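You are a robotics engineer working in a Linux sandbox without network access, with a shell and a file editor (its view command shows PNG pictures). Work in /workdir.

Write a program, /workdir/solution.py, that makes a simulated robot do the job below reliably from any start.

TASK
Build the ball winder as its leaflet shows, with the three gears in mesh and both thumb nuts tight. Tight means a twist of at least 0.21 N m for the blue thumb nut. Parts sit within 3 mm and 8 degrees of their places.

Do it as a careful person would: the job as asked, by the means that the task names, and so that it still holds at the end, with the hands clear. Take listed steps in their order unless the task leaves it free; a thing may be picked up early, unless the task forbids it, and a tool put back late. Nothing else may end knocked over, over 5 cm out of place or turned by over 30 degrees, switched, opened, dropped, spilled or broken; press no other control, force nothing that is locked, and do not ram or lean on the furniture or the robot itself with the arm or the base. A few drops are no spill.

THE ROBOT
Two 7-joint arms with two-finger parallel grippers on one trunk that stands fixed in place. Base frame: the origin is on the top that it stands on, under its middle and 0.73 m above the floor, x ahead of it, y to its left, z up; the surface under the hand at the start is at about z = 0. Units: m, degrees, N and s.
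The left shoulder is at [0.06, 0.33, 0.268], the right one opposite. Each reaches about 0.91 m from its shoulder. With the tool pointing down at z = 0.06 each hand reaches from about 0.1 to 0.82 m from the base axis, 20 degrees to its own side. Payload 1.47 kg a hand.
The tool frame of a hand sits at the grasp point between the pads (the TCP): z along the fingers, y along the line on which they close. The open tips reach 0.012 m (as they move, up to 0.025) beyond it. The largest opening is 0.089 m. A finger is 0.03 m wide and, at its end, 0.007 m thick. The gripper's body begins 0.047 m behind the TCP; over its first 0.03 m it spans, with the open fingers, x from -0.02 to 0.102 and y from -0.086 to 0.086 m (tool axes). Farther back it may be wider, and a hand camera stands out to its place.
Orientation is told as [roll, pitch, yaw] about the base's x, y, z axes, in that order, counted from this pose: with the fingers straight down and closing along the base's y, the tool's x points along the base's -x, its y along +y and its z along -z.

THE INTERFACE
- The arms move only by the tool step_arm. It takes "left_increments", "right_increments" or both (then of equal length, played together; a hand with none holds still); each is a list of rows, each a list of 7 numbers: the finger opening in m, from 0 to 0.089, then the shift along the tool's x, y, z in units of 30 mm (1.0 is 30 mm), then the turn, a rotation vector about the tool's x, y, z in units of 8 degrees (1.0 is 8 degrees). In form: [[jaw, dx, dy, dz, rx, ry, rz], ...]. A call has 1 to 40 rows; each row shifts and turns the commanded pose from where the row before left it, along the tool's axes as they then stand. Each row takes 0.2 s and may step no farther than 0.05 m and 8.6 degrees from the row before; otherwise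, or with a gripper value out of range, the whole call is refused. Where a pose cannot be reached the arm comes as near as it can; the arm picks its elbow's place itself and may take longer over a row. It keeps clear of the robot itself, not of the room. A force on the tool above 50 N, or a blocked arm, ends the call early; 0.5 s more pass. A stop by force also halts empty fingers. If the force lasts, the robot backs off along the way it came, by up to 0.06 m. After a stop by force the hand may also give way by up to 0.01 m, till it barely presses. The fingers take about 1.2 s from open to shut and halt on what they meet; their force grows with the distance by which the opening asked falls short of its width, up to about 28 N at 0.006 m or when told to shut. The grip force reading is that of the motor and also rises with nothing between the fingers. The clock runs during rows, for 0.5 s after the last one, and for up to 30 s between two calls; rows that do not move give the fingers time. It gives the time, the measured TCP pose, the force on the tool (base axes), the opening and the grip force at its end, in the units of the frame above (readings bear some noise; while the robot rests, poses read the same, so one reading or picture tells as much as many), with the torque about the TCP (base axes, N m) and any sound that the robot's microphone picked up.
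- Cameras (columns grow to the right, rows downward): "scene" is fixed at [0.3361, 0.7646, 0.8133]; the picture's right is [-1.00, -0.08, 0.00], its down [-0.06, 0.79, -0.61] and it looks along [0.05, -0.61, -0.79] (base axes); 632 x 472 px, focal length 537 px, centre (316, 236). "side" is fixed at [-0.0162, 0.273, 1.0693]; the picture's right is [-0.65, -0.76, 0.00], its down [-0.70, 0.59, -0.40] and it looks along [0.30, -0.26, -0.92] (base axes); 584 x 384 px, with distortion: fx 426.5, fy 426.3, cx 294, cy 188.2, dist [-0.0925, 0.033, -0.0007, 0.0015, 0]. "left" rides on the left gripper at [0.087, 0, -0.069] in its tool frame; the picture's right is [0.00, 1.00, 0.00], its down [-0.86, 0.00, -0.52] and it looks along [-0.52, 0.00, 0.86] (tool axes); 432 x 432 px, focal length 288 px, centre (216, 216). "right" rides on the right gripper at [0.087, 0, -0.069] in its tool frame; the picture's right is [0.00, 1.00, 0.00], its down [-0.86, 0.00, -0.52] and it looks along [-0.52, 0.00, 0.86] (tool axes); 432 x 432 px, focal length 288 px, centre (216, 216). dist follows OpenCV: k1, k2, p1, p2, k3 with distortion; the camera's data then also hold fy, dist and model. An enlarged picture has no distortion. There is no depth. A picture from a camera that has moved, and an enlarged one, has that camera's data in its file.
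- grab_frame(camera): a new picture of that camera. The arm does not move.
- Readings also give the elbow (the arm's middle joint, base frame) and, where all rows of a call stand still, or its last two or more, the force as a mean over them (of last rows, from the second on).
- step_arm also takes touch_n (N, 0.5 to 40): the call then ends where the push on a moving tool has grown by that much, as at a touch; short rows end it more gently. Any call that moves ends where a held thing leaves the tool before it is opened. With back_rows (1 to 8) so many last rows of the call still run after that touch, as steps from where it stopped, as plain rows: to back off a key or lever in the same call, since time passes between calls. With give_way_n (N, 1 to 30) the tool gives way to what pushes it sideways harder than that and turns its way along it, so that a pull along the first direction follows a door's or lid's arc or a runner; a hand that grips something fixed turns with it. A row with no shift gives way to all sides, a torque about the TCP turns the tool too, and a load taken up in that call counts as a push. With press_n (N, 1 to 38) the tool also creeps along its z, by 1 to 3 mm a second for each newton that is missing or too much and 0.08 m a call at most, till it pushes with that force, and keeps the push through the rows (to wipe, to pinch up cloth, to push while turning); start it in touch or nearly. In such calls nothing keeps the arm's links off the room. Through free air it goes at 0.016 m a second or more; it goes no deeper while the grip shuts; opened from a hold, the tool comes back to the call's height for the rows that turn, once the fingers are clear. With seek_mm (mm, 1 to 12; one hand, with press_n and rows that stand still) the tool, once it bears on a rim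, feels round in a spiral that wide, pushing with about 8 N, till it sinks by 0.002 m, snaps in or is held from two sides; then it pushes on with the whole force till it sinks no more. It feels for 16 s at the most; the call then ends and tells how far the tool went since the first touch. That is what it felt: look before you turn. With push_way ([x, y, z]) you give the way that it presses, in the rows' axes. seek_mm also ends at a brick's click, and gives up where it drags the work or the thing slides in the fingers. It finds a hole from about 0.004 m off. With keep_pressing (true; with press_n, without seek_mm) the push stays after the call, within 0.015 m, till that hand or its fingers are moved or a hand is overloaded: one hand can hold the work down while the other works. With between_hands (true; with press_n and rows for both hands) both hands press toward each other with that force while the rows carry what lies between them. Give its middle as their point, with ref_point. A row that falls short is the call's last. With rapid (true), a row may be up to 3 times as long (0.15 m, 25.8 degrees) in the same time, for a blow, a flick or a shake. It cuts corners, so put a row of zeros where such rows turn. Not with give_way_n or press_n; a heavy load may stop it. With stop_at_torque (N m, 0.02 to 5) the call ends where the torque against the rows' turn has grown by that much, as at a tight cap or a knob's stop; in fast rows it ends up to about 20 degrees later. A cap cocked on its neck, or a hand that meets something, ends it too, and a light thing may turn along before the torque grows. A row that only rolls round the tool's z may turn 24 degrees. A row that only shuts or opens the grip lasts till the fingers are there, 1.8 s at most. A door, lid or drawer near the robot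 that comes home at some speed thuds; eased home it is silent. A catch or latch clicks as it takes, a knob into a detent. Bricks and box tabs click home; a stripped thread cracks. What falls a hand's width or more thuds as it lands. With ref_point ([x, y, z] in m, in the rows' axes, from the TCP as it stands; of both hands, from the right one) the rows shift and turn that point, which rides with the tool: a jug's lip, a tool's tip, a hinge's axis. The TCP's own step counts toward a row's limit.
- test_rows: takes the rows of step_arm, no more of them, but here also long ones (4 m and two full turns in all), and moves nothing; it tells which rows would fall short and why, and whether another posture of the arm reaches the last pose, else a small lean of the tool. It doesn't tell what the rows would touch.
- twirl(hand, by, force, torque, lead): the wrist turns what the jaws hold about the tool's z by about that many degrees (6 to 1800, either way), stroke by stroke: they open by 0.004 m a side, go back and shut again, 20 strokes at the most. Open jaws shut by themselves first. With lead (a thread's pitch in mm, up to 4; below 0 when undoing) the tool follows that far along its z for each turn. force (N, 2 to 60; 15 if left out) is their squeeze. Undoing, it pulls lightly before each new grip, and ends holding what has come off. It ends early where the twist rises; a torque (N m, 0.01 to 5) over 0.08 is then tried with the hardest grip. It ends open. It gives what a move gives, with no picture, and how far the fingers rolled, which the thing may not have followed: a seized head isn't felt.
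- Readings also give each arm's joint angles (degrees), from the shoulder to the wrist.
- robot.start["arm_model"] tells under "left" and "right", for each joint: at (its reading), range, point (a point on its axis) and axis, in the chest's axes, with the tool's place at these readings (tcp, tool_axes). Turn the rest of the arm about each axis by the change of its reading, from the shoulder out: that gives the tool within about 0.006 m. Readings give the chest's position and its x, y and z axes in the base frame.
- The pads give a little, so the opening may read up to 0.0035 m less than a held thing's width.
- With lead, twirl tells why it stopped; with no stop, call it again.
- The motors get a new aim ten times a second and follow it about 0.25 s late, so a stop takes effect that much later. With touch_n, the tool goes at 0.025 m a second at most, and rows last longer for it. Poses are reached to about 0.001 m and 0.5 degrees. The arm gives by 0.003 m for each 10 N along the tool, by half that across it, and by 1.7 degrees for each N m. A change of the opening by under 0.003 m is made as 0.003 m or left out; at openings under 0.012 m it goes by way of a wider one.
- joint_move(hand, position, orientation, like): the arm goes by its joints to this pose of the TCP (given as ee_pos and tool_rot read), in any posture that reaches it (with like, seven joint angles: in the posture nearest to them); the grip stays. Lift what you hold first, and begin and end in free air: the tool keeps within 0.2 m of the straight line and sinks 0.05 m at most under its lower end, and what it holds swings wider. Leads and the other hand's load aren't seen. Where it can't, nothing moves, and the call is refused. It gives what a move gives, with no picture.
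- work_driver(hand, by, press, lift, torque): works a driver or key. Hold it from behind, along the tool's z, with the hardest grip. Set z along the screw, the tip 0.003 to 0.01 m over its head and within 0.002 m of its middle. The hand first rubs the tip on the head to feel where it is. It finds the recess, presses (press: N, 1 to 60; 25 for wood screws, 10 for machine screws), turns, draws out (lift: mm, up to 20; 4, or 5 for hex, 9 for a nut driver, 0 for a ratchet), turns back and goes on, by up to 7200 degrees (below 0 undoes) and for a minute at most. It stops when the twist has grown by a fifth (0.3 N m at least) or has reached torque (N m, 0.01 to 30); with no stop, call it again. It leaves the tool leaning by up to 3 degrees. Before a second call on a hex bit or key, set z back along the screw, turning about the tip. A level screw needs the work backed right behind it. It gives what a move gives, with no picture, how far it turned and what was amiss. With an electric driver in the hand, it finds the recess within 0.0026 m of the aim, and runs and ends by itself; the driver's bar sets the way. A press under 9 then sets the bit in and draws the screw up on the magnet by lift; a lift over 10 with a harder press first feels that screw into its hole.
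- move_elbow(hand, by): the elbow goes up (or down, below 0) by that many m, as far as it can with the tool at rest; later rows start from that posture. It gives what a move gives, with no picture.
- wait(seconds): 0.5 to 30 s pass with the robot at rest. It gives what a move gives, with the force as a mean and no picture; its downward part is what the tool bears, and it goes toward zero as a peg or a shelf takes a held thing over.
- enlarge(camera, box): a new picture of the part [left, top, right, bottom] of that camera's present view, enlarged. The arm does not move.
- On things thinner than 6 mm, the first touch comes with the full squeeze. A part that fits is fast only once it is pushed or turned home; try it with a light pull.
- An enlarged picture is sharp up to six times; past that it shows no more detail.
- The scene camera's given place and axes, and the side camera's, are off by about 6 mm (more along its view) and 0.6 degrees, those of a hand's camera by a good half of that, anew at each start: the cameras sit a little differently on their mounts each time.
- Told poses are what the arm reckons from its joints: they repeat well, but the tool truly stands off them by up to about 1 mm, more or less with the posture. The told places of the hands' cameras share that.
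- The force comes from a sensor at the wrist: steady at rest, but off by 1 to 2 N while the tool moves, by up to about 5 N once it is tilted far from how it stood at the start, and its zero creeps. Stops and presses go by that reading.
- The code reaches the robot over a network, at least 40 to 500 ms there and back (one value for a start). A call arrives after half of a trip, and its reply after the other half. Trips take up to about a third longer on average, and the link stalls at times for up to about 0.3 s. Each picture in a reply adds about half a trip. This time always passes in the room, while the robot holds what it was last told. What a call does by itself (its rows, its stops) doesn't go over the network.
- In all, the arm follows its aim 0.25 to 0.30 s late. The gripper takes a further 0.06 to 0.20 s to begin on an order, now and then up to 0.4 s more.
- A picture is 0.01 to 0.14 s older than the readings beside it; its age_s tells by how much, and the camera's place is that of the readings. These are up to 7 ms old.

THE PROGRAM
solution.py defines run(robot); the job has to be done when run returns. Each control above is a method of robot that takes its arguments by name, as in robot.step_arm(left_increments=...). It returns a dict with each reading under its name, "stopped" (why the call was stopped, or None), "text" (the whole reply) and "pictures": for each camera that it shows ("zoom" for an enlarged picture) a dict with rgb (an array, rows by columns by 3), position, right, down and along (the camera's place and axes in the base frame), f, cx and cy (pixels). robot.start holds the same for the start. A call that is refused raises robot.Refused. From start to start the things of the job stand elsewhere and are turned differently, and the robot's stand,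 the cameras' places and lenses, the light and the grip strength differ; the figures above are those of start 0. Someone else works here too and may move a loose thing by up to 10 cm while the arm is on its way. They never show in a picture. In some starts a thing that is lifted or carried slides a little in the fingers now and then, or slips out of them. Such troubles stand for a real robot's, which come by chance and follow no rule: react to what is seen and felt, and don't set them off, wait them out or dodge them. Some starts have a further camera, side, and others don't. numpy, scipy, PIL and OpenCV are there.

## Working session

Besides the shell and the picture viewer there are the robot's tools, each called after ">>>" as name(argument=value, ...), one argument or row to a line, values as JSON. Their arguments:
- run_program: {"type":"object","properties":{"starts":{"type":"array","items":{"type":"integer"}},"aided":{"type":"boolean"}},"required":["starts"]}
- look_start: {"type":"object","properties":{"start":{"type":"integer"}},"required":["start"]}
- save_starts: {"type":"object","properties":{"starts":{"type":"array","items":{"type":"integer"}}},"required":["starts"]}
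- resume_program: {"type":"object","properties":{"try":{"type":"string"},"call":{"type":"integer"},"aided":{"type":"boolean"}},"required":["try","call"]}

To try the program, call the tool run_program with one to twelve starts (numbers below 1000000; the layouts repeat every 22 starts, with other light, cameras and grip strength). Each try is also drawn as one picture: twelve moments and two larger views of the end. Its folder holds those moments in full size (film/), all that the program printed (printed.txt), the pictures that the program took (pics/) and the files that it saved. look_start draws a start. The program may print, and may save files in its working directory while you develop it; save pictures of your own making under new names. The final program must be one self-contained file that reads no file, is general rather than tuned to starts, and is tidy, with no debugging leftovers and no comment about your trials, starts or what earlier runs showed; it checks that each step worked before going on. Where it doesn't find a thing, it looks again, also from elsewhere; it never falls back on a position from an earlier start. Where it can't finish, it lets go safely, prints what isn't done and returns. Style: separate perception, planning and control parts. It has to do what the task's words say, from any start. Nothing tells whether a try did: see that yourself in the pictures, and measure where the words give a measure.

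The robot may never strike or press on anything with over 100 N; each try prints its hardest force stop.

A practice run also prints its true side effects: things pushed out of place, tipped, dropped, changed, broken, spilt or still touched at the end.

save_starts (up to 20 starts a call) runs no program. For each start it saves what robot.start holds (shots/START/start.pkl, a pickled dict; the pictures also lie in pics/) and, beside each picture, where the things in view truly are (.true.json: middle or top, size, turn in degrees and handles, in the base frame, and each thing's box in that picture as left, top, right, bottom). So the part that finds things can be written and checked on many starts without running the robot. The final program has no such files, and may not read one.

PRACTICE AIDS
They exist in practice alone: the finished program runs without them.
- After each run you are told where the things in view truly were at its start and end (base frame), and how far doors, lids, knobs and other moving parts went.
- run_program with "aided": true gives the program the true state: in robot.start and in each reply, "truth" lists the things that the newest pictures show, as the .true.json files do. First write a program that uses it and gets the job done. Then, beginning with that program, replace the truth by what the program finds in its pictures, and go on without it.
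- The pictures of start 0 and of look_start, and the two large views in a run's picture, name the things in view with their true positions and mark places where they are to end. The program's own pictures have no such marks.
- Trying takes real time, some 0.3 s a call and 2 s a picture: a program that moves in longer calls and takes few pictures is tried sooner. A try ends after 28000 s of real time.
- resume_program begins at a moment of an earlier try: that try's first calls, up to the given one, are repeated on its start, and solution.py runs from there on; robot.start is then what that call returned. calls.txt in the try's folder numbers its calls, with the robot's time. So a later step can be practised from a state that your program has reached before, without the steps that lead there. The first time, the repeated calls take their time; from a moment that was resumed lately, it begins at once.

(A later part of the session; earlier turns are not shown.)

```bash
cd /workdir/dev; cat src/20_view.py src/24_fit.py
```

```text
# =============================================================================
# PERCEPTION
# =============================================================================

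CAMERA_IN_TOOL = make_pose([0.087, 0, -0.069],
                           np.array([[0, 1, 0], unit([-0.8556, 0, -0.5177]),
                                     unit([-0.5177, 0, 0.8556])]).T)
TINTS = np.array([[1, -1, 0], [0, -0.8, 0.8], [0.053, 0.053, 0.053]], np.float32)
EDGE_COLOURS = np.array([[0.2, 0.35, 0.15], [0.9, -0.9, 0], [0.4, 0.4, -0.8]], np.float32)


def tints(rgb):
    """Colours as two ratios, which hardly depend on the light, and a weakly weighted brightness."""
    return np.log(np.asarray(rgb, np.float32) + 8) @ TINTS.T


@functools.cache
def colour_odds(material):
    """How likely the material is to show each colour of a 64 x 64 x 64 table."""
    scatter, *shades = MATERIALS[material]
    shades = tints(shades)
    colours = tints(np.indices((64, 64, 64)).reshape(3, -1).T * 4 + 1.5)
    misses = []
    for start, run in zip(shades, np.diff(shades, axis=0)):
        share = np.clip((colours - start) @ run / (run @ run), 0, 1)
        misses.append(((colours - start - share[:, None] * run) ** 2).sum(1))
    volume = scatter ** 2 * (distance(shades[0], shades[-1]) + 2.7 * scatter)
    return (1 + np.min(misses, axis=0) / (2 * scatter) ** 2) ** -3 / volume


@functools.cache
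def likeness_table(material):
    """From 0 to 1: how much each colour speaks for the material, before each of the BACKDROPS."""
    own = colour_odds(material) + 0.09 * colour_odds("steel") * (material in GLOSSY)
    others = np.max([colour_odds(m) for m in MATERIALS if m != material and m not in BACKDROPS[-1]], axis=0)
    rivals = [0.12 * others + sum(colour_odds(m) for m in grounds if m != material) for grounds in BACKDROPS]
    return np.array([own / (own + rival) for rival in rivals], np.float32)


@dataclass
class Optics:
    """How one camera differs from its data sheet, and the base's pose once that is known."""
    mount_error: np.ndarray = field(default_factory=lambda: np.eye(4))
    gains: np.ndarray = field(default_factory=lambda: np.ones(3))
    base: np.ndarray = None

    def balance_on_mat(self, views):
        """Set the colour gains so that the mat shows its usual tint."""
        pixels = np.vstack([view.rgb[(view.backdrop == 0) & ~view.hidden][::7] for view in views])
        cast = np.median(tints(pixels), 0) - tints(MATERIALS["mat"][2])
        self.gains = np.exp(np.linalg.solve(TINTS, -cast * [1, 1, 0]))


class View:
    """A picture together with the pose of the camera that took it.

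    The screens are (shape, pose) pairs of things that stand in the camera's way.
    """

    def __init__(self, picture, optics, screens=()):
        self.picture, self.optics = picture, optics
        self.rgb = picture["rgb"]
        self.f = picture["f"]
        self.centre = np.array([picture["cx"], picture["cy"]]) - 0.5
        self.size = np.array(self.rgb.shape[1::-1])
        axes = np.array([picture["right"], picture["down"], picture["along"]], float).T
        self.told = make_pose(picture["position"], Rotation.from_matrix(axes).as_matrix())
        self.pose = self.told @ optics.mount_error
        self.screens = [screen for screen in screens if self.may_show(*screen)]
        self._smoothed, self._likeness = {}, {}

    def renewed(self):
        """The same picture under the camera's latest calibration."""
        return View(self.picture, self.optics, self.screens)

    def may_show(self, shape, pose):
        sight = apply(pose, shape.middle) - self.eye
        half_field = angle_between(*self.rays([(0, 0), self.size])) / 2
        size = np.degrees(np.arcsin(min(1, shape.reach / np.linalg.norm(sight))))
        return size == 90 or angle_between(sight, self.rays(self.size / 2)) < half_field + size + 2

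    @property
    def eye(self):
        return self.pose[:3, 3]

    @property
    def tool(self):
        return self.told @ inverse(CAMERA_IN_TOOL)

    def project(self, points):
        local = (np.asarray(points) - self.eye) @ self.pose[:3, :3]
        return self.centre + self.f * local[..., :2] / np.maximum(local[..., 2:], 1e-3)

    def rays(self, pixels):
        flat = (np.asarray(pixels, float) - self.centre) / self.f
        return unit(np.concatenate([flat, np.ones_like(flat[..., :1])], -1) @ self.pose[:3, :3].T)

    def on_level(self, pixels, z):
        rays = self.rays(pixels)
        return self.eye + rays * (z - self.eye[2]) / np.minimum(rays[..., 2:], -1e-3)

    def inside(self, pixels, border=2):
        return ((pixels >= border) & (pixels <= self.size - 1 - border)).all(-1)

    def scale(self, point):
        """Pixels per metre at a point."""
        return self.f / max((point - self.eye) @ self.pose[:3, 2], 1e-3)

    def smoothed(self, sigma):
        """The picture as brightness and two colour differences, blurred."""
        if sigma not in self._smoothed:
            opponent = self.rgb.astype(np.float32) @ EDGE_COLOURS.T
            self._smoothed[sigma] = cv2.GaussianBlur(opponent, (0, 0), sigma)
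        return self._smoothed[sigma]

    def likeness(self, material):
        if material not in self._likeness:
            self._likeness = {material: likeness_table(material).ravel()[self.colour_numbers]}
        return self._likeness[material]

    def colour_numbers(self):
        """Each pixel's place in a likeness table."""
        soft = cv2.GaussianBlur(self.rgb, (0, 0), 0.8)
        balanced = np.clip(np.where(soft > 250, soft, (soft + 8.0) * self.optics.gains - 8), 0, 255)
        return np.dstack([self.backdrop, balanced // 4]).astype(np.int32) @ 64 ** np.arange(3, -1, -1, np.int32)

    def backdrop(self):
        """For each pixel, which of the BACKDROPS it shows where no part stands."""
        labels = np.full(self.rgb.shape[:2], len(BACKDROPS) - 1, np.uint8)
        if self.optics.base is not None:
            pixels = np.indices(labels.shape)[::-1].transpose(1, 2, 0)
            off_mat = beyond(MAT_AREA, self.optics.base, self.on_level(pixels, MAT_LEVEL))
            labels[off_mat < -2 * MM], labels[off_mat > 6 * MM] = 0, 1
            labels[self.mask([(BASE_SHAPE, self.optics.base)], MM)] = len(BACKDROPS) - 1
        return labels

    def mask(self, things, grow=0.0, above=-1.0):
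        """The silhouette, grown by some metres, of what reaches above a level of some (shape, pose) pairs."""
        mask = np.zeros(self.rgb.shape[:2], np.uint8)
        for shape, pose in things:
            if not self.may_show(shape, pose):
                continue
            rim = int(round(2 * grow * min(self.scale(apply(pose, shape.middle)), 25 * self.f)))
            for solid in shape.solids:
                corners = apply(pose, solid)
                if corners[:, 2].max() > above and ((corners - self.eye) @ self.pose[:3, 2]).min() > 3 * MM:
                    paint_hull(mask, self.project(corners), rim)
        return mask > 0

    def free(self, screens, ground, grow=0.0):
        """The pixels in which nothing known can hide a thing that lies at a ground level."""
        return ~(self.hidden | self.mask(screens, grow, ground + 5 * MM))

    def hidden(self):
        return self.mask(self.screens, 2.5 * MM)


def paint_hull(mask, pixels, rim=0):
    hull = cv2.convexHull((np.clip(pixels, -5e4, 5e4) * 8).round().astype(np.int32))
    cv2.fillConvexPoly(mask, hull, 1, shift=3)
    if rim > 1:
        cv2.polylines(mask, [hull], True, 1, rim, shift=3)


def sample(image, pixels):
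    pixels = pixels.astype(np.float32)
    return cv2.remap(image, pixels[..., 0], pixels[..., 1], cv2.INTER_LINEAR,
                     borderMode=cv2.BORDER_REPLICATE)


@dataclass
class Edges:
    """The edges of a shape that one view should show."""
    index: np.ndarray      # which of the shape's edge samples
    points: np.ndarray
    pixels: np.ndarray
    normals: np.ndarray    # across the edge in the picture; outward on the outline
    outline: np.ndarray
    weights: np.ndarray    # length in pixels that each sample stands for


def screens_before(view, shape, pose, screens, margin=0.0):
    """Those of the view's own screens, and of the given ones, that may hide some of a shape."""
    middle = apply(pose, shape.middle)
    return [(other, place) for other, place in (*view.screens, *screens)
            if other.may_hide(*apply(inverse(place), [view.eye, middle]), shape.reach + margin)]


def expected_edges(view, shape, pose, screens):
    index, outline = shape.visible_edges(apply(inverse(pose), view.eye))
    points = apply(pose, shape.points[index])
    pixels = view.project(points)
    keep = view.inside(pixels, 3)
    for other, place in screens:
        local = inverse(place)
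        keep[keep] = ~other.crossings(apply(local, view.eye), apply(local, points[keep]), 0.25 * MM)[0]
    index, outline, points, pixels = index[keep], outline[keep], points[keep], pixels[keep]
    steps = (shape.tangents[index] * shape.lengths[index, None]) @ pose[:3, :3].T
    along = view.project(points + steps) - pixels
    normals = unit(along[:, ::-1] * [1, -1])
    outward = (shape.left[index] + shape.right[index]) @ pose[:3, :3].T
    flip = ((view.project(points + 0.1 * MM * outward) - pixels) * normals).sum(1) < 0
    normals[flip] *= -1
    return Edges(index, points, pixels, normals, outline, np.linalg.norm(along, axis=1))


def edge_profiles(view, edges, reach):
    """Look across each expected edge, up to reach pixels away.

    Returns the offsets and pixels looked at, the contrast at each, and how strong an edge peaks there.
    """
    step = 1.0 if reach > 5 else 0.5
    offsets = np.arange(-reach - 2 * step, reach + 2.1 * step, step)
    line = edges.pixels[:, None] + offsets[:, None] * edges.normals[:, None]
    side = (edges.normals[:, ::-1] * [1, -1])[:, None]
    image = view.smoothed(1.5 if reach > 5 else 0.9)
    before, after = sample(image, line - 1.2 * side), sample(image, line + 1.2 * side)
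    colours = (before + after) / 2
    gain = np.sqrt(60 / (colours[:, 1:-1, 0] + 25))
    across = np.linalg.norm(colours[:, 2:] - colours[:, :-2], axis=2) / (2 * step) * gain
    lengthways = np.linalg.norm(after - before, axis=2)[:, 1:-1] / 2.4 * gain
    peaks = (across[:, 1:-1] >= across[:, :-2]) & (across[:, 1:-1] > across[:, 2:])
    return offsets[2:-2], line[:, 2:-2], across, np.maximum(across - 1.5 * lengthways, 0)[:, 1:-1] * peaks


def edge_quality(strength):
    return strength ** 2 / (strength ** 2 + 4.0)


def find_edges(view, edges, reach, colour=None):
    """Look across each expected edge for the real one, up to reach pixels away.

    With a colour, only the outline counts: where that material ends or, for the mat, begins.
    Returns the offsets in pixels and a confidence from 0 to 1.
    """
    offsets, line, across, strength = edge_profiles(view, edges, reach)
    step, quality = offsets[1] - offsets[0], edge_quality(strength)
    merit = quality * (1 + strength) ** 0.3 * np.exp(-0.5 * (offsets / (0.6 * reach)) ** 2)
    if colour:
        inside = (sample(view.likeness(colour), line) - 0.5) * (-1 if colour == "mat" else 1)
        gain = np.cumsum(inside, axis=1) * step
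        quality *= edges.outline[:, None] * np.exp((gain - gain.max(1, keepdims=True)) / 2.5)
        merit = quality * (1 + strength) ** 0.3
    best = merit.argmax(1)
    rows = np.arange(len(best))
    low, peak, high = (across[rows, best + k] for k in range(3))
    fraction = np.clip(0.5 * (low - high) / np.minimum(low - 2 * peak + high, -1e-6), -0.5, 0.5)
    return offsets[best] + fraction * step, quality[rows, best]


def edge_gradients(view, edges):
    """How each edge sample moves across its edge, in pixels, as its point moves."""
    local = (edges.points - view.eye) @ view.pose[:3, :3]
    slope = -(edges.normals * local[:, :2]).sum(1) / local[:, 2]
    return (np.column_stack([edges.normals, slope]) * view.f / local[:, 2:]) @ view.pose[:3, :3].T


def edge_weights(edges, offsets, confidence, reach):
    agreement = 1 / (1 + (offsets / (0.35 * reach)) ** 2)
    return confidence * agreement * np.minimum(edges.weights, 12) / 12 * np.where(edges.outline, 1, 0.6)


def twisted(twist):
    """The pose that a shift, twist[:3], and a rotation vector, twist[3:], lead to."""
    return make_pose(twist[:3], rotation(twist[3:]))


WOBBLE = 0.5 * MM           # how far the tool stands off its told pose, posture by posture
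MOUNT_SPREAD = np.array([3 * MM, 3 * MM, 6 * MM, 0.006, 0.006, 0.006])


def spread(sideways, upward, tilt, spin):
    """How far a pose may be off, along and about its own axes, in mm and degrees."""
    return np.concatenate([np.array([sideways, sideways, upward]) * MM, np.radians([tilt, tilt, spin])])


class Fit:
    """Brings a shape's edges onto the edges in some views, by least squares.

    The doubt holds along and about the axes of a frame, by default at the
    shape's middle.  Riders are further (shape, pose) pairs that move with it.
    Besides the pose the fit finds each view's wobble and, when calibrating, a
    correction to the mount of the camera that took the views.
    """

    def __init__(self, shape, pose, views, doubt, screens=(), frame=None, riders=(),
                 wobble=WOBBLE, calibrating=False):
        self.pieces, self.views = [(shape, pose), *riders], views
        self.frame = pose @ make_pose(shape.middle) if frame is None else frame
        self.screens = [[screens_before(view, *piece, [*screens, *self.pieces[:i], *self.pieces[i + 1:]], doubt[0])
                         for i, piece in enumerate(self.pieces)] for view in views]
        mount = MOUNT_SPREAD if calibrating else np.zeros(6)
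        self.prior = np.maximum(np.concatenate([doubt, mount, np.full(3 * len(views), wobble)]), 1e-7) ** -2.0
        self.values = np.zeros(len(self.prior))
        self.support = self.seen = 0.0

    @property
    def motion(self):
        return self.frame @ twisted(self.values[:6]) @ inverse(self.frame)

    @property
    def pose(self):
        return self.motion @ self.pieces[0][1]

    @property
    def mount_change(self):
        return twisted(self.values[6:12])

    def motion_in(self, number):
        """How the shape seems to have moved, as seen in one of the views."""
        camera = self.views[number].pose
        wobbled = shifted(self.motion, self.values[12 + 3 * number:15 + 3 * number])
        return camera @ inverse(self.mount_change) @ inverse(camera) @ wobbled

    def _edges(self, body=None):
        """For each view and piece: the edges expected, the pixels per metre there, and their rows."""
        for number, (view, screens) in enumerate(zip(self.views, self.screens)):
            for (shape, pose), before in zip(self.pieces, screens):
                edges = expected_edges(view, body or shape, self.motion_in(number) @ pose, before)
                if len(edges.points) >= 5:
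                    yield view, edges, view.scale(edges.points.mean(0)), self._rows(number, edges)

    def search(self, limits):
        """Try a grid of motions within these limits, and take the one that meets the most edges."""
        lever = np.repeat([1, self.pieces[0][0].reach], 3)
        counts = np.ceil(limits * lever / (0.3 * MM))
        while np.prod(2 * counts + 1) > 5000:
            counts = np.ceil(counts * 0.9 - 0.5).clip(counts > 0)
        grid = np.array(list(itertools.product(*(np.arange(-n, n + 1) * limit / max(n, 1)
                                                 for n, limit in zip(counts, limits)))), np.float32)
        tolerance = 0.6 * (limits * lever / np.maximum(counts, 1)).max()
        votes = np.zeros(len(grid))
        for view, edges, scale, rows in self._edges():
            moves = rows[:, :6].astype(np.float32) @ grid.T
            offsets, _, _, strength = edge_profiles(view, edges, float(np.abs(moves).max()) + 2)
            step = offsets[1] - offsets[0]
            blur = np.hypot(tolerance * scale, 0.7) / step
            met = cv2.GaussianBlur(edge_quality(strength), (int(2.5 * blur) * 2 + 1, 1), blur) * blur
            index = ((moves - offsets[0]) / step + 0.5).astype(np.int32)
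            share = edges.weights / scale * np.where(edges.outline, 1, 0.6)
            votes += share @ np.take_along_axis(np.minimum(met, 0.4), index, axis=1)
        votes *= 1 - 0.04 * ((grid / np.maximum(limits, 1e-9)) ** 2).sum(1)
        self.values[:6] += grid[votes.argmax()] * (votes.max() > 0)
        return self

    def refine(self, *reaches_mm, colour=None, body=None):
        """One step for each reach, the distance within which edges are looked for.

        With a colour, only the outline counts; with a body, only that piece of the shape.
        """
        for reach in reaches_mm:
            normal, pull = np.diag(self.prior), -self.prior * self.values
            matched = self.seen = 0.0
            for view, edges, scale, rows in self._edges(body):
                pixels = max(2.0, reach * MM * scale)
                offsets, confidence = find_edges(view, edges, pixels, colour)
                weights = edge_weights(edges, offsets, confidence, pixels)
                normal += rows.T @ (rows * weights[:, None])
                pull += rows.T @ (weights * offsets)
                share = edges.weights / scale * np.where(edges.outline, 1, 0.3)
                matched += share @ (confidence * np.exp(-0.5 * (offsets / (0.6 + 0.15 * MM * scale)) ** 2))
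                self.seen += share.sum()
            self.values = self.values + np.linalg.solve(normal, pull)
            self.support = matched / max(self.seen, 1e-9)
            self.errors = np.sqrt(np.diag(np.linalg.inv(normal)))  #DBG
        return self

    def _rows(self, number, edges):
        """How each edge sample moves in a view as each of the values changes."""
        view = self.views[number]
        slopes, own, camera = edge_gradients(view, edges), self.frame[:3, :3], view.pose[:3, :3]
        pivot = self.frame[:3, 3] + own @ self.values[:3]
        rows = np.zeros((len(slopes), len(self.values)))
        rows[:, :12] = np.hstack([slopes @ own, np.cross(edges.points - pivot, slopes) @ own,
                                  -slopes @ camera, -np.cross(edges.points - view.eye, slopes) @ camera])
        rows[:, 12 + 3 * number:15 + 3 * number] = slopes
        return rows
```

```bash
cd /workdir/dev; cat src/30_find.py src/32_bench.py
```

```text
GOOD_SCORE, FAIR_SCORE = 0.45, 0.3


@dataclass
class Sighting:
    """A pose that explains some pictures, and how well it does, from 0 to 1."""
    pose: np.ndarray
    score: float
    support: float = 0.0        # the share of its edges that the pictures show


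def resting_turns(kind, tilt):
    """Orientations in which the part may lie with its axis tilted this much."""
    headings = (0,) if tilt in (0, 180) else range(0, 360, 18 if tilt > 30 else 45)
    if kind.teeth:
        spins = np.linspace(0, 360 / kind.teeth, 6 if tilt == 0 else 3 if tilt < 30 else 1, endpoint=False)
    else:
        spins = np.arange(0, max(kind.period, 1), 15 if tilt < 30 else 90)
    return [turn(EZ, h) @ turn(EY, tilt) @ turn(EZ, spin - h * (tilt < 30))
            for h in headings for spin in spins]


class SilhouetteSearch:
    """Slides a part's silhouette over the patches of its colour round a place in several views."""
    CELL = 1.2 * MM

    def __init__(self, kind, place, radius, views, screens, ground):
        self.shape, self.body, self.place, self.ground = kind.shape, kind.body, place, ground
        self.half = int(1.4 * kind.body.reach / self.CELL)
        self.slack = int((1.3 * radius + 0.02 + 0.6 * kind.body.reach) / self.CELL)
        steps = np.arange(-radius, radius + MM, 1.5 * MM)
        self.grid = np.array(list(itertools.product(place[0] + steps, place[1] + steps,
                                                    np.array(kind.perches) * MM)))
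        self.patches = [self._patch(view, kind.colour, screens) for view in views]

    def _patch(self, view, colour, screens):
        zoom = 1 / (view.scale(self.place) * self.CELL)
        evidence = (view.likeness(colour) - 0.5) * view.free(screens, self.ground(self.place))
        evidence = cv2.GaussianBlur(evidence, (0, 0), 0.4 / zoom)
        side = 2 * (self.half + self.slack) + 1
        corner = side // 2 - zoom * view.project(self.place)
        return view, zoom, cv2.warpAffine(evidence, np.column_stack([zoom * np.eye(2), corner]), (side, side))

    def best_pose(self, matrix):
        """The best resting pose with this orientation, and its evidence."""
        corners = (self.body.corners - self.body.middle) @ matrix.T
        feet = (self.shape.corners - self.body.middle) @ matrix.T
        feet = feet[feet[:, 2] < feet[:, 2].min() + BOARD_LEVEL]
        feet = feet[::len(feet) // 60 + 1]
        heights = (self.ground(self.grid[:, None] + feet) - feet[:, 2]).max(1)
        middles = self.grid + heights[:, None] * EZ
        reference = np.append(self.place[:2], np.median(heights))
        total = np.zeros(len(middles))
        for view, zoom, patch in self.patches:
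            pixels = (view.project(reference + corners) - view.project(reference)) * zoom + self.half
            stamp = np.zeros((2 * self.half + 1,) * 2, np.uint8)
            for solid in np.split(pixels, np.cumsum([len(s) for s in self.body.solids[:-1]])):
                paint_hull(stamp, solid)
            sums = cv2.matchTemplate(patch, stamp.astype(np.float32), cv2.TM_CCORR)
            at = (view.project(middles) - view.project(self.place)) * zoom + self.slack
            at = np.clip(at.round().astype(int), 0, 2 * self.slack)
            total += sums[at[:, 1], at[:, 0]]
        best = total.argmax()
        return make_pose(middles[best] - matrix @ self.body.middle, matrix), total[best]


def edge_support(shape, pose, views, screens):
    return Fit(shape, pose, views, spread(1, 1, 1, 1), screens).refine(0.5).support


def colour_share(kind, pose, views, screens):
    """How much of the part's silhouette has its colour, and how much of a band around it."""
    inside, around, ground = [], [], apply(pose, kind.body.corners)[:, 2].min()
    for view in views:
        free, likeness = view.free(screens, ground), view.likeness(kind.colour)
        covered = view.mask(screens_before(view, kind.shape, pose, screens), 1.5 * MM, ground + 5 * MM)
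        body = view.mask([(kind.body, pose)])
        near, far = (view.mask([(kind.shape, pose)], grow) for grow in (1.5 * MM, 5 * MM))
        inside.append(likeness[body & ~covered])
        around.append(likeness[far & ~near & free])
    return tuple(float(np.concatenate(shares + [[0]]).mean()) for shares in (inside, around))


def settle(kind, pose, views, screens, doubt, reach=3.0):
    """Fit a part to the views from a guess that is good to about reach mm, and rate the result."""
    doubt = doubt if kind.period else np.append(doubt[:5], 1e-6)
    coarse, fine = ([r for r in reaches if r <= reach] for reaches in ((5, 4, 3, 2.5, 2), (1, 1, 0.7, 0.5)))
    fit = Fit(kind.shape, pose, views, doubt, screens)
    fit.refine(*coarse, colour=kind.colour, body=kind.body)
    fit.search(np.minimum(2 * doubt, spread(1.5, 1.5, 0, 0))).refine(*fine)
    lying = abs(pose[2, 2]) < 0.5
    for slide in (0, 5, -5, 10, -10)[:5 if lying else 1] if coarse else ():
        if fit.support < 0.55:
            guess = pose @ make_pose(slide * MM * EZ)
            plain = Fit(kind.shape, guess, views, doubt, screens).refine(*coarse, *fine)
            fit = max(fit, plain, key=lambda f: f.support)
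    inside, around = colour_share(kind, fit.pose, views, screens)
    return Sighting(fit.pose, float(np.sqrt(fit.support) * max(inside - around, 0)), fit.support)


def turned_to_marker(kind, pose, views, screens):
    pitch = 360 / kind.teeth
    poses = [spun(pose, pitch * k) for k in range(round(kind.period / pitch))]
    return max(poses, key=lambda p: edge_support(kind.marker, p, views, screens))


def views_of(place, views, most=4):
    """The views that show a place best, none of them hidden there."""
    def off_centre(view):
        return distance(view.project(place), view.size / 2)

    def shows(view):
        pixel = view.project(place)
        return view.inside(pixel, 4) and not view.hidden[int(pixel[1]), int(pixel[0])]

    return sorted(filter(shows, views), key=off_centre)[:most]


def locate(kind, place, radius, views, screens, ground, tilts=None, sure=0.62):
    """The best explanation of the views by a part that rests round a place, with one of some tilts."""
    search = SilhouetteSearch(kind, place, radius, views, screens, ground)
    guesses = []
    for tilt in tilts or kind.rests:
        ranked = sorted((search.best_pose(m) for m in resting_turns(kind, tilt)), key=lambda g: -g[1])
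        lead = ranked[0][0]
        axis = 0 if kind.period == 360 and not kind.teeth else 2
        rivals = [g for g in ranked if angle_between(g[0][:3, axis], lead[:3, axis]) > 70]
        guesses.append((tilt, ranked[:1] + rivals[:1]))
    most = max(family[0][1] for _, family in guesses)
    best = Sighting(guesses[0][1][0][0], 0.0)
    for tilt, family in guesses:
        doubt = spread(4, 0.5, 0.7, 10) if tilt in (0, 180) else spread(4, 4, 8, 10)
        for pose, evidence in family:
            if evidence > max(0.6 * most - 10, 0):
                found = settle(kind, pose, views, screens, doubt)
                found.score *= 0.75 if found.pose[2, 2] < -0.5 else 1
                best = max(best, found, key=lambda sighting: sighting.score)
        if best.score > sure:
            break
    if kind.marker and best.score > 0:
        best.pose = turned_to_marker(kind, best.pose, views, screens)
        best = settle(kind, best.pose, views, screens, spread(1, 1, 2, 2), 0.7)
    return best


def fit_in_hand(kind, view, in_hand, depth, screens):
    """Fit a part between the pads, at a depth along the fingers; it may have slid and turned a little."""
    pads, guess = view.tool @ make_pose(depth * EZ), view.tool @ in_hand
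    doubt = np.array([1 * MM, 1 * MM, 2 * MM, *np.radians([0.7, 3, 1.5 if kind.period else 0.3])])

    def fit_from(pose, slack=1):
        return Fit(kind.shape, pose, [view], slack * doubt, screens, pads, wobble=0)

    def nearby(pose):
        return fit_from(pose).search(spread(2, 3, 0, 0)).refine(1, 1, 0.7, 0.5, 0.3)

    def slid(pose):
        return nearby(fit_from(pose, 4).search(np.array([8 * MM, 0, 12 * MM, 0, 0.1, 0])).refine(2, 1.5, 1).pose)

    def tipped(angle):
        return turned(guess, turn(pads[:3, 1], angle), pads[:3, 3])

    spins = [spun(guess, a * 90 / kind.teeth) for a in (1, -1, 2)] if kind.teeth else []
    trials = ([(nearby, pose, 0.75) for pose in (*spins, tipped(4), tipped(-4))]
              + [(slid, pose, 0.58) for pose in (guess, *spins, *map(tipped, (10, -10, 20, -20, 35, -35)))])
    best = nearby(guess)
    for method, pose, enough in trials:
        if best.support < enough:
            fit = method(pose)
            best = fit if fit.support > best.support + 0.04 else best
    if kind is CRANK_GEAR:
        poses = [spun(best.pose, k * 360 / kind.teeth) for k in (0, 1, -1)]
        pose = max(poses, key=lambda p: edge_support(kind.marker, p, [view], screens) + 0.1 * (p is poses[0]))
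        best = best if pose is poses[0] else nearby(pose)
    return best


class GroundMap:
    """What the views say about each spot of the bench; ground gives the level under any points."""

    def __init__(self, frame, xs, ys, cell, ground):
        self.cell = cell
        x, y = np.meshgrid(np.arange(*xs, cell), np.arange(*ys, cell), indexing="ij")
        self.points = apply(frame, np.stack([x, y, np.zeros_like(x)], -1))
        self.points[..., 2] = np.maximum(ground(self.points), MAT_LEVEL)

    def likeness(self, material, height, views, screens=()):
        """The mean likeness at a height over the ground, less where few views see a spot, and their number."""
        total, count = np.zeros((2, *self.points.shape[:2]), np.float32)
        for view in views:
            pixels = view.project(self.points + height * EZ)
            inside, likeness = view.inside(pixels), sample(view.likeness(material), pixels)
            for level in np.unique(self.points[inside, 2]):
                free = view.free(screens, level, 2 * MM).astype(np.float32)
                seen = sample(free, pixels) * (inside & (self.points[..., 2] == level))
                total += seen * likeness
                count += seen
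        return total / (count + 0.5), count

    def likely_places(self, kind, views, screens):
        """Places where the colour and size of a patch suit the part, the likeliest first."""
        height = min(kind.body.middle[2], 25 * MM)
        likeness = self.likeness(kind.colour, height, views, screens)[0]
        size = max(kind.body.high[0], 8 * MM) / self.cell
        peaks = cv2.GaussianBlur(likeness, (0, 0), 0.55 * size) - cv2.GaussianBlur(likeness, (0, 0), 1.8 * size)
        while peaks.max() > 0.08:
            index = np.unravel_index(peaks.argmax(), peaks.shape)
            yield self.points[index] + height * EZ
            cv2.circle(peaks, (int(index[1]), int(index[0])), int(size + 6 * MM / self.cell), 0, -1)


def find_base(view):
    """The pose of the board-sized gap in the mat, or None.  The cleats hold the base with its holes to the front."""
    bench = GroundMap(np.eye(4), (0.0, 0.8), (-0.6, 0.6), 4 * MM, lambda points: BOARD_LEVEL)
    mat, seen = bench.likeness("mat", 0, [view])
    evidence = (0.5 - 1.5 * mat) * seen
    spots = np.moveaxis(np.indices((101, 101)) - 50, 0, -1) * bench.cell
    guesses = []
    for yaw in range(-90, 90, 4):
        outside = beyond(BOARD_AREA, make_pose(matrix=turn(EZ, yaw)), np.dstack([spots, 0 * spots[..., 0]]))
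        stamp = (outside < 0) - 2.0 * ((outside > 10 * MM) & (outside < 35 * MM))
        sums = cv2.filter2D(evidence, -1, stamp / np.abs(stamp).sum(), borderType=cv2.BORDER_CONSTANT)
        index = np.unravel_index(sums.argmax(), sums.shape)
        guesses.append((sums[index], yaw, bench.points[index]))
    _, yaw, middle = max(guesses, key=lambda guess: guess[0])
    fit = Fit(BASE_SHAPE, make_pose(middle, turn(EZ, yaw)), [view], spread(10, 8, 0.1, 5))
    if fit.refine(12, 10, 8, 6, 4, colour="mat").refine(3, 2, 1).support < 0.4:
        return None
    return make_pose([*fit.pose[:2, 3], BOARD_LEVEL], turn(EZ, heading(fit.pose[:3, 0])))


def calibrate(optics, views):
    """Fit the base and the camera's mount together.  Returns whether that worked."""
    random = np.random.default_rng(0)
    for attempt in range(8):
        fit = Fit(BASE_SHAPE, optics.base, views, spread(20, 3, 0.1, 5), calibrating=True)
        fit.values[6:9] = random.normal(0, 2 * MM, 3) * (attempt > 0)
        fit.refine(20, 16, 12, 10, 8, 6, 4, 3, colour="mat").refine(2, 2, 1.5, 1, 1, 0.7, 0.5, 0.5)
        if fit.support > 0.65:
            optics.mount_error, optics.base = optics.mount_error @ fit.mount_change, fit.pose
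            views = [view.renewed() for view in views]
            optics.balance_on_mat(views)
            note('axles', edge_support(AXLES_SHAPE, optics.base, views, []), edge_support(AXLES_SHAPE, spun(optics.base, 180), views, []))  #DBG
            return edge_support(AXLES_SHAPE, optics.base, views, []) > 0.3
    return False


@dataclass(eq=False)
class Part:
    kind: Kind
    pose: np.ndarray
    state: str = "loose"        # or "held", "fitted"
    views: list = field(default_factory=list)   # close-ups of it as it lies now
    doubtful: bool = False      # whether it may have moved since it was measured

    @property
    def middle(self):
        return apply(self.pose, self.kind.shape.middle)

    @property
    def tilt(self):
        return angle_between(self.pose[:3, 2], EZ)

    @property
    def outline(self):
        return apply(self.pose, self.kind.shape.corners)

    @property
    def blocks(self):
        return [block.at(self.pose, 2 * MM * (self.state == "loose")) for block in self.kind.blocks]

    @property
    def piece(self):
        return self.kind.shape, self.pose


class Bench:
    """What is known of the base and of the parts around it."""

    def __init__(self):
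        self.base = None
        self.parts = []
        self.perches = []       # what parts stood on before they were taken
        self.traces = {}        # for each kind that has gone astray, where it was last

    def of_kind(self, kind, state=None):
        return [part for part in self.parts if part.kind is kind and state in (None, part.state)]

    def in_state(self, state):
        return [part for part in self.parts if part.state == state]

    def others(self, without):
        return [part for part in self.parts if part not in without and part.state != "held"]

    def screens(self, *without):
        return ([(BASE_SHAPE, self.base), (LEAFLET_SHAPE, self.base)]
                + [part.piece for part in self.others(without)])

    def blocks(self, *without):
        if self.base is None:
            return [slab((-1000, 1000), (520 * side, 1500 * side), (0, 2000)) for side in (1, -1)]
        return ([block.at(self.base) for block in GROUND_BLOCKS + ROOM_BLOCKS + BASE_BLOCKS] + self.perches
                + [block for part in self.others(without) for block in part.blocks])

    def ground(self, points):
        """The level on which a thing would lie at each of some points."""
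        level = ground_level(self.base, points)
        for gear in (part for part in self.in_state("fitted") if part.kind.teeth):
            over = np.linalg.norm(points[..., :2] - gear.pose[:2, 3], axis=-1) < 2 * MM * gear.kind.teeth
            level = np.where(over, BOARD_LEVEL + 16 * MM, level)
        return level

    def over_axle(self, point):
        local = apply(inverse(self.base), point)
        return any(distance(local[:2], np.array(axle[:2]) * MM) < 6 * MM for axle in AXLES)

    def missing(self):
        return [kind for kind in KINDS if len(self.of_kind(kind)) < kind.count]

    def lose(self, part, place):
        self.parts.remove(part)
        self.traces[part.kind] = place

    def candidates(self, kind, views):
        """Sightings of parts of a kind that are not yet known, the best first."""
        wanted, sightings = kind.count - len(self.of_kind(kind)), []
        places = GroundMap(self.base, *BENCH_AREA, 3 * MM, self.ground).likely_places(kind, views, self.screens())
        for place in itertools.islice(places, wanted + 5):
            screens = self.screens() + [(kind.shape, s.pose) for s in sightings if s.score > FAIR_SCORE]
            near = views_of(place, views)
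            if len(near) >= 2:
                found = locate(kind, place, 8 * MM + 0.4 * kind.body.reach, near, screens, self.ground)
                sightings = self._distinct(kind, sightings + [found])
            if sum(s.score > GOOD_SCORE for s in sightings) == wanted:
                break
        return sightings

    def _distinct(self, kind, sightings):
        """The best of some sightings that take up room of their own."""
        taken, kept = [part.middle for part in self.others(())], []
        for sighting in sorted(sightings, key=lambda s: -s.score):
            middle = apply(sighting.pose, kind.shape.middle)
            if all(distance(middle, other) > min(kind.shape.high[0], 12 * MM) for other in taken):
                taken.append(middle)
                kept.append(sighting)
        return kept

    def take_stock(self, views):
        """Add the parts that the views show."""
        for kind in self.missing():
            sightings = self.candidates(kind, views)
            for sighting in sightings[:kind.count - len(self.of_kind(kind))]:
                LOG.append((kind, sighting, ' '.join('%.2f' % s.score for s in sightings if s.score > 0.1)))  #DBG
                if sighting.score > FAIR_SCORE:
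                    self.parts.append(Part(kind, sighting.pose))

    def gone_from(self, view, part):
        """Whether a view shows bare ground where a part was."""
        body = view.mask([(part.kind.body, part.pose)])
        seen = body & view.free(self.screens(part), part.outline[:, 2].min(), 2 * MM)
        if not view.inside(view.project(part.middle), 10) or seen.sum() < max(0.6 * body.sum(), 40):
            return False
        bare = np.max([view.likeness(ground)[seen] for ground in BACKDROPS[-1]], axis=0).mean()
        return bare > 0.5 and view.likeness(part.kind.colour)[seen].mean() < 0.35
```

```bash
cd /workdir/dev; cat src/50_arm.py src/52_clear.py src/54_route.py
```

```text
# =============================================================================
# PLANNING
# =============================================================================

TOOL_DOWN = np.diag([-1.0, 1.0, -1.0])


def tool_down(yaw=0.0, pitch=0.0):
    return turn(EZ, yaw) @ turn(EY, pitch) @ TOOL_DOWN


def turns_about(axis, radians):
    """A stack of rotation matrices about the y (1) or z (2) axis."""
    i, j = (axis + 1) % 3, (axis + 2) % 3
    out = np.zeros(np.shape(radians) + (3, 3))
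    out[..., axis, axis] = 1
    out[..., i, i] = out[..., j, j] = np.cos(radians)
    out[..., j, i] = np.sin(radians)
    out[..., i, j] = -out[..., j, i]
    return out


class Arm:
    """Kinematics of one arm.  Stretched upright, its joints turn about z and y by turns."""

    def __init__(self, model, chest):
        self.limits = np.array(model["range"], float)
        undo, points, axes = np.eye(4), [], []
        for point, axis, angle in zip(np.array(model["point"]), model["axis"], model["at"]):
            points.append(apply(undo, point) + chest)
            axes.append(undo[:3, :3] @ axis)
            undo = undo @ turned(np.eye(4), turn(axis, -angle), point)
        self.signs = np.sign(np.sum(axes, axis=1))
        self.shoulder, elbow, wrist = points[1], points[3], points[5]
        self.upper, self.fore = elbow - self.shoulder, wrist - elbow
        self.hand = apply(undo, model["tcp"]) + chest - wrist
        self.upright_tool = turn(EZ, 180)

    def links(self, joints):
        """Rotations of the seven links, and the elbow, wrist and TCP, for many postures."""
        angles = np.radians(np.atleast_2d(joints) * self.signs)
        frames = [turns_about(2, angles[:, 0])]
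        for i in range(1, 7):
            frames.append(frames[-1] @ turns_about(1 if i % 2 else 2, angles[:, i]))
        elbow = self.shoulder + frames[2] @ self.upper
        wrist = elbow + frames[3] @ self.fore
        return frames, elbow, wrist, wrist + frames[5] @ self.hand

    def tools(self, joints):
        frames, _, _, tcp = self.links(joints)
        poses = np.tile(np.eye(4), (len(tcp), 1, 1))
        poses[:, :3, :3], poses[:, :3, 3] = frames[6] @ self.upright_tool, tcp
        return poses

    def postures(self, tool, step=3.0):
        """Joint angles that put the tool at a pose, sampled along the last joint's range."""
        last = np.radians(np.arange(-171, 171.1, step))
        sixth = tool[:3, :3] @ self.upright_tool @ turns_about(2, -last)
        span = tool[:3, 3] - sixth @ self.hand - self.shoulder
        upper, fore = self.upper[[2, 0]] @ [1, 1j], self.fore[[2, 0]] @ [1, 1j]
        length = np.linalg.norm(span, axis=1)
        cosine = (length ** 2 - abs(upper) ** 2 - abs(fore) ** 2) / (2 * abs(upper) * abs(fore))
        bend = np.arccos(np.clip(cosine, -1, 1)) + np.angle(upper / fore)
        chord = upper * np.exp(-1j * bend) + fore
        local = np.einsum("nji,nj->ni", sixth, span)
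        sine = local[:, 1] / np.where(abs(chord.imag) < 1e-9, 1e-9, chord.imag)
        usable = (abs(cosine) < 1) & (abs(sine) < 1)
        last, sixth, bend, chord, local, sine = (
            np.concatenate([v[usable]] * 2) for v in (last, sixth, bend, chord, local, sine))
        roll = -np.arcsin(sine)
        roll[len(roll) // 2:] = np.pi - roll[len(roll) // 2:]
        nod = np.arctan2(chord.imag * np.cos(roll), chord.real) - np.arctan2(local[:, 0], local[:, 2])
        third = sixth @ turns_about(1, -nod) @ turns_about(2, -roll) @ turns_about(1, -bend)
        lift = np.arccos(np.clip(third[:, 2, 2], -1, 1))
        first = np.arctan2(third[:, 1, 2], third[:, 0, 2])
        twist = np.arctan2(third[:, 2, 1], -third[:, 2, 0])
        rest = [bend, roll, nod, last]
        joints = np.degrees(np.vstack([np.column_stack([first, lift, twist] + rest),
                                       np.column_stack([first + np.pi, -lift, twist + np.pi] + rest)]))
        centres = self.limits.mean(1)
        joints = wrap(joints * self.signs - centres) + centres
        return joints[self.slack(joints) > 2]

    def slack(self, joints):
        """Degrees left to the nearest joint limit."""
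        return np.minimum(joints - self.limits[:, 0], self.limits[:, 1] - joints).min(-1)

    def balls(self, joints):
        """Centres of the balls in LINK_BALLS, for many postures."""
        frames, elbow, wrist, tcp = self.links(joints)
        origins = [self.shoulder] * 3 + [elbow, wrist, wrist, tcp]
        frames[6] = frames[6] @ self.upright_tool
        mirror = np.array([1, self.signs[0], 1])
        return np.stack([origins[link] + frames[link] @ (centre * mirror)
                         for link, centre in zip(BALL_LINKS, BALL_CENTRES)], 1)


# Balls that enclose the right arm's links (the left is its mirror image):
# link, centre in the link's axes and radius, in mm.
LINK_BALLS = np.array([
    (0, 0, 0, 0, 54), (1, 0, 70, 0, 54), (1, 0, 70, 55, 54), (1, 0, 70, 115, 56),
    (1, 0, 5, 120, 52), (2, 0, 0, 180, 50), (2, 25, 0, 240, 52), (2, 52, 0, 293, 52),
    (3, 0, -70, 0, 52), (3, -40, -68, 40, 52), (3, -77, -65, 85, 52), (3, -77, 0, 90, 48),
    (3, -77, 0, 145, 46), (4, 0, 0, -150, 44), (4, 0, -45, -100, 40), (4, 0, -65, -50, 38),
    (4, 0, -58, 0, 44), (5, 0, 0, 0, 48), (5, -76, 0, -20, 48), (5, -76, 0, 40, 45),
    (6, 0, 0, -175, 46), (6, 0, 18, -122, 44), (6, 0, -18, -122, 44), (6, 0, 28, -72, 38),
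    (6, 0, -28, -72, 38), (6, 92, 0, -81, 23), (6, -42, 0, -100, 26), (6, 0, 30, -8, 32),
    (6, 0, -30, -8, 32)], float)
BALL_LINKS = LINK_BALLS[:, 0].astype(int)
BALL_CENTRES, BALL_RADII = LINK_BALLS[:, 1:4] * MM, LINK_BALLS[:, 4] * MM
BALL_PAIRS = np.array([(i, j) for i, j in itertools.combinations(range(len(LINK_BALLS)), 2)
                       if BALL_LINKS[j] - BALL_LINKS[i] >= 3
                       or (BALL_LINKS[i], BALL_LINKS[j]) == (4, 6) and LINK_BALLS[j, 3] > -150]).T


def tip_reach(opening):
    """How far the fingertips reach beyond the TCP; they swing forward as they close."""
    sideways = 0.0355 - (0.0887 - opening) / 2
    return 0.012 + np.sqrt(0.055 ** 2 - sideways ** 2) - 0.042


def finger_solids(opening):
    """Pad, pad holder and linkage of both fingers, in the tool frame."""
    y, z = opening / 2 / MM, tip_reach(opening) / MM
    linkage = [(y + 3, z - 42), (y + 16, z - 42), (y + 52, z - 66), (y + 44, z - 84), (y + 8, -52)]
    finger = [box((-16, 16), (y, y + 6.5), (z - 40, z)),
              box((-10, 10), (y + 6.5, y + 13.5), (z - 48, z - 8)),
              np.array([(x, *corner) for corner in linkage for x in (-14, 14)]) * MM]
    return finger + [solid * [1, -1, 1] for solid in finger]


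HAND_BODY = [
    np.vstack([box((-25, 25), (-52, 52), (-48, -47)), box((-38, 38), (-50, 50), (-153, -152))]),
    lathe((-200, 42), (-153, 42), count=12),
    box((-12, 12), (-53, 53), (-178, -153)),
    box((-57, -30), (-18, 18), (-121, -79)),
    np.array([(x, y, z) for y in (-14, 14)
              for x, z in ((74, -75), (96, -62), (110, -85), (88, -99))]) * MM,
    np.array([(x, y, z) for y in (-6, 6)
              for x, z in ((34, -128), (34, -114), (80, -84), (86, -97))]) * MM]


def surface_points(solids, spacing):
    """Points that cover the faces of convex solids about this densely, corners included."""
    points = []
    for solid in solids:
        for a, b, c in solid[ConvexHull(solid).simplices]:
            n = int(max(distance(a, b), distance(a, c), distance(b, c)) / (0.6 * spacing)) + 1
            i, j = np.nonzero(np.add.outer(np.arange(n + 1), np.arange(n + 1)) <= n)
            points.append(a + np.outer(i / n, b - a) + np.outer(j / n, c - a))
    corners = [solid for solid in solids if len(solid) <= 16]
    return np.vstack([thinned(np.vstack(points), spacing)] + corners)


def thinned(points, spacing):
    return points[np.unique(np.round(points / spacing).astype(int), axis=0, return_index=True)[1]]


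class Cloud:
    """Points on something that moves with the tool: fine for close work, coarse for travel."""
    COARSE = 16 * MM

    def __init__(self, fine):
        self.fine, self.coarse = fine, thinned(fine, self.COARSE)


@functools.cache
def body_points():
    return surface_points(HAND_BODY, 6 * MM)


@functools.cache
def hand_cloud(opening_mm):
    return Cloud(np.vstack([surface_points(finger_solids(opening_mm * MM), 3 * MM), body_points()]))


@functools.cache
def finger_shape(opening_mm):
    palm = box((-27, 27), (-52, 52), (-60, -45))
    return Shape(finger_solids(opening_mm * MM) + [palm], spacing=20 * MM)


@functools.cache
def ball_shape(radius_mm):
    angles = np.radians([-75, -45, -15, 15, 45, 75])
    profile = zip(1.04 * radius_mm * np.sin(angles), 1.08 * radius_mm * np.cos(angles))
    return Shape([lathe(*profile, count=10)], spacing=50 * MM)


class Obstacles:
    """Boxes, cylinders and balls, for signed distances."""

    def __init__(self, blocks):
        self.blocks = list(blocks)
        to_local = np.array([inverse(b.pose) for b in self.blocks], np.float32)
        self.axes, self.offsets = to_local[:, :3, :3], to_local[:, :3, 3]
        self.halves = np.array([b.half for b in self.blocks], np.float32)
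        self.round = np.array([b.round for b in self.blocks])
        self.padding = np.array([b.padding for b in self.blocks], np.float32)

    def distances(self, points, which=slice(None)):
        """Distance from each point (rows) to each block (columns)."""
        axes, is_round = self.axes[which], self.round[which]
        local = points.astype(np.float32) @ axes.reshape(-1, 3).T + self.offsets[which].ravel()
        x, y, z = (np.abs(local[:, i::3]) for i in range(3))
        half = self.halves[which]
        x = np.where(is_round, np.sqrt(x * x + y * y), x) - half[:, 0]
        y = np.where(is_round, -1, y - half[:, 1])
        z = z - half[:, 2]
        outside = np.sqrt(np.maximum(x, 0) ** 2 + np.maximum(y, 0) ** 2 + np.maximum(z, 0) ** 2)
        return outside + np.minimum(np.maximum(np.maximum(x, y), z), 0) - self.padding[which]

    def clearance(self, cloud, poses, enough=20 * MM):
        """The least gap between the blocks and a cloud at any of the poses, up to enough."""
        poses = np.reshape(poses, (-1, 4, 4))
        centre = cloud.coarse.mean(0)
        size = np.linalg.norm(cloud.coarse - centre, axis=1).max()
        slack = enough + 1.5 * Cloud.COARSE
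        near = self.distances(poses[:, :3, :3] @ centre + poses[:, :3, 3]) < size + slack
        least = enough
        for pose, candidates in zip(poses, near):
            which = np.flatnonzero(candidates)
            if len(which):
                which = which[self.distances(apply(pose, cloud.coarse), which).min(0) < slack]
            if len(which):
                least = min(least, self.distances(apply(pose, cloud.fine), which).min())
            if least < 0:
                break
        return float(least)


CENTRE_POLE = ((-250, 70), (-45, 45), (0, 900))


class Space:
    """Where one arm may go, with the other arm standing as it does."""
    TRAVEL_GAP = 14 * MM
    LINK_GAP = 12 * MM
    MOST_BEND = 159         # of the elbow

    def __init__(self, arm, blocks, other_arm, other_joints, barred=(), leeway=0.0):
        self.arm, self.barred = arm, barred
        others = [Block(make_pose(centre), (0, 0, 0), False, radius) for centre, radius
                  in zip(other_arm.balls(other_joints)[0], BALL_RADII + 8 * MM)]
        columns = [drum(r, 0, top, *a.shoulder[:2] / MM)
                   for a in (arm, other_arm) for r, top in ((69, 18), (60, 270))]
        self.obstacles = Obstacles([*blocks, slab(*CENTRE_POLE), *others, *columns[2:], *columns[:2]])
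        self.obstacles.padding -= leeway

    def bars(self, tool):
        """Whether the tool has come to grief at much the same pose."""
        return any(distance(tool[:3, 3], pose[:3, 3]) < 12 * MM
                   and np.linalg.norm(tool[:3, :3] - pose[:3, :3]) < 0.5 for pose in self.barred)

    def link_gaps(self, joints):
        """The least gap of the arm's links to anything, for many postures."""
        balls = self.arm.balls(joints)
        links = BALL_LINKS < 6
        gaps = self.obstacles.distances(balls[:, links].reshape(-1, 3))
        gaps = gaps.reshape(len(balls), links.sum(), -1) - BALL_RADII[links, None]
        gaps[:, BALL_LINKS[links] < 2, -2:] = 1
        i, j = BALL_PAIRS
        own = np.linalg.norm(balls[:, i] - balls[:, j], axis=2) - BALL_RADII[i] - BALL_RADII[j]
        return np.minimum(gaps.min((1, 2)), own.min(1) + 8 * MM)

    def postures(self, tool, near=None, step=2.0):
        """Clear postures for a tool pose with their costs, the most comfortable first."""
        joints = self.arm.postures(tool, step)
        joints = joints[joints[:, 3] < self.MOST_BEND]
        if len(joints) == 0:
            return joints, np.zeros(0)
        gaps = self.link_gaps(joints)
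        joints, gaps = joints[gaps > self.LINK_GAP], gaps[gaps > self.LINK_GAP]
        elbows = self.arm.links(joints)[1]
        cost = (np.maximum(0, 1 - self.arm.slack(joints) / 22) ** 2 * 3
                + np.maximum(0, 1 - gaps / (50 * MM)) ** 2 * 3
                + np.maximum(0, 1 - np.abs(joints[:, 5]) / 25) ** 2
                + np.maximum(0, 1 - joints[:, 3] / 50) ** 2 * 3
                + np.maximum(0, (joints[:, 3] - 146) / 7) ** 2
                + np.maximum(0, (np.abs(joints[:, 4]) - 75) / 35) ** 2
                + np.maximum(0, 0.5 - elbows[:, 2]) * 2
                + (joints[:, 2] / 150) ** 2 + (joints[:, 4] / 150) ** 2)
        if near is not None:
            cost = cost + np.linalg.norm(joints - near, axis=1) / 150
        order = np.argsort(cost)
        return joints[order], cost[order]

    def follow(self, joints, tools, checked=0):
        """Postures that carry on smoothly from these joints through the poses, or None."""
        path = [joints]
        for tool in tools:
            options = self.arm.postures(tool, step=1.0)
            if len(options) == 0:
                return None
            change = np.linalg.norm(options - path[-1], axis=1)
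            if change.min() > 60:
                return None
            path.append(options[change.argmin()])
        path = np.array(path[checked:])
        if self.link_gaps(path).min() < self.LINK_GAP or self.arm.slack(path).min() < 4:
            return None
        return path

    def sight_gap(self, joints, eye, target, size):
        """By how much the view of a thing of this radius misses everything else."""
        shares = np.linspace(0.1, 1 - size / distance(eye, target), 16)
        points = eye + shares[:, None] * (target - eye)
        links = BALL_LINKS < 5
        own = np.linalg.norm(points[:, None] - self.arm.balls(joints)[0, links], axis=2) - BALL_RADII[links]
        gaps = np.minimum(self.obstacles.distances(points).min(1), own.min(1))
        return float((gaps - size * shares).min())

    def passable(self, start, end, cloud, gap, link_gap):
        count = int(np.abs(end - start).max() / 2.5) + 2
        joints = start + np.linspace(0, 1, count)[:, None] * (end - start)
        return (self.link_gaps(joints).min() >= link_gap
                and self.obstacles.clearance(cloud, self.arm.tools(joints), gap) >= gap)

    def route(self, start, end, cloud, tries=400):
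        """Postures to pass through, joint by joint in straight lines, or None."""
        if self.obstacles.clearance(cloud, self.arm.tools(start)) < 0:
            free = self._way_out(start, cloud)
            rest = free is not None and self.route(free, end, cloud, tries)
            return [free] + rest if rest else None
        ends = np.array([start, end])
        gap = min(self.TRAVEL_GAP, 0.8 * self.obstacles.clearance(cloud, self.arm.tools(ends)))
        link_gap = min(self.LINK_GAP, self.link_gaps(ends).min() - 2 * MM)
        if gap < 0:
            return None

        def passable(a, b):
            return self.passable(a, b, cloud, gap, link_gap)

        if passable(start, end):
            return [end]
        for rise in (0.04, 0.08, 0.13, 0.2):
            raised = [self.follow(q, [shifted(self.arm.tools(q)[0], rise * k * EZ) for k in (0.5, 1)])
                      for q in ends]
            if raised[0] is not None and raised[1] is not None:
                path = [start, raised[0][-1], raised[1][-1], end]
                if all(passable(a, b) for a, b in zip(path, path[1:])):
                    return self._shortened(path, passable)
        path = self._grow_trees(start, end, passable, tries)
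        return path and self._shortened(path, passable)

    def _way_out(self, joints, cloud):
        """The nearest posture with some room round the hand, for a hand that starts without."""
        for reach, way in itertools.product((0.02, 0.04, 0.07), (EZ, EY, -EY, EX, -EX)):
            path = self.follow(joints, [shifted(self.arm.tools(joints)[0], reach * way)], checked=1)
            if path is not None and self.obstacles.clearance(cloud, self.arm.tools(path[-1])) > 8 * MM:
                return path[-1]
        return None

    def _grow_trees(self, start, end, passable, tries):
        random = np.random.default_rng(0)
        trees = [[(start, None)], [(end, None)]]

        def extend(tree, goal, reach):
            node = min(tree, key=lambda n: distance(n[0], goal))
            step = goal - node[0]
            joints = node[0] + step * min(1, reach / max(np.linalg.norm(step), 1e-9))
            if passable(node[0], joints):
                tree.append((joints, node))
                return tree[-1]
            return None

        def branch(node):
            return [] if node is None else [node[0]] + branch(node[1])

        for attempt in range(tries):
            blend = start + random.random() * (end - start)
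            goal = blend + random.normal(0, 20 + attempt / 8, 7)
            goal = np.clip(goal, self.arm.limits[:, 0] + 5, self.arm.limits[:, 1] - 5)
            side = attempt % 2
            grown = extend(trees[side], goal, 45)
            met = grown and extend(trees[1 - side], grown[0], 1e6)
            if met:
                path = branch(grown)[::-1] + branch(met)[1:]
                return path[::-1] if side else path
        return None

    @staticmethod
    def _shortened(path, passable):
        short, i = [], 0
        while i < len(path) - 1:
            i = next((j for j in range(len(path) - 1, i + 1, -1) if passable(path[i], path[j])), i + 1)
            short.append(path[i])
        return short
```

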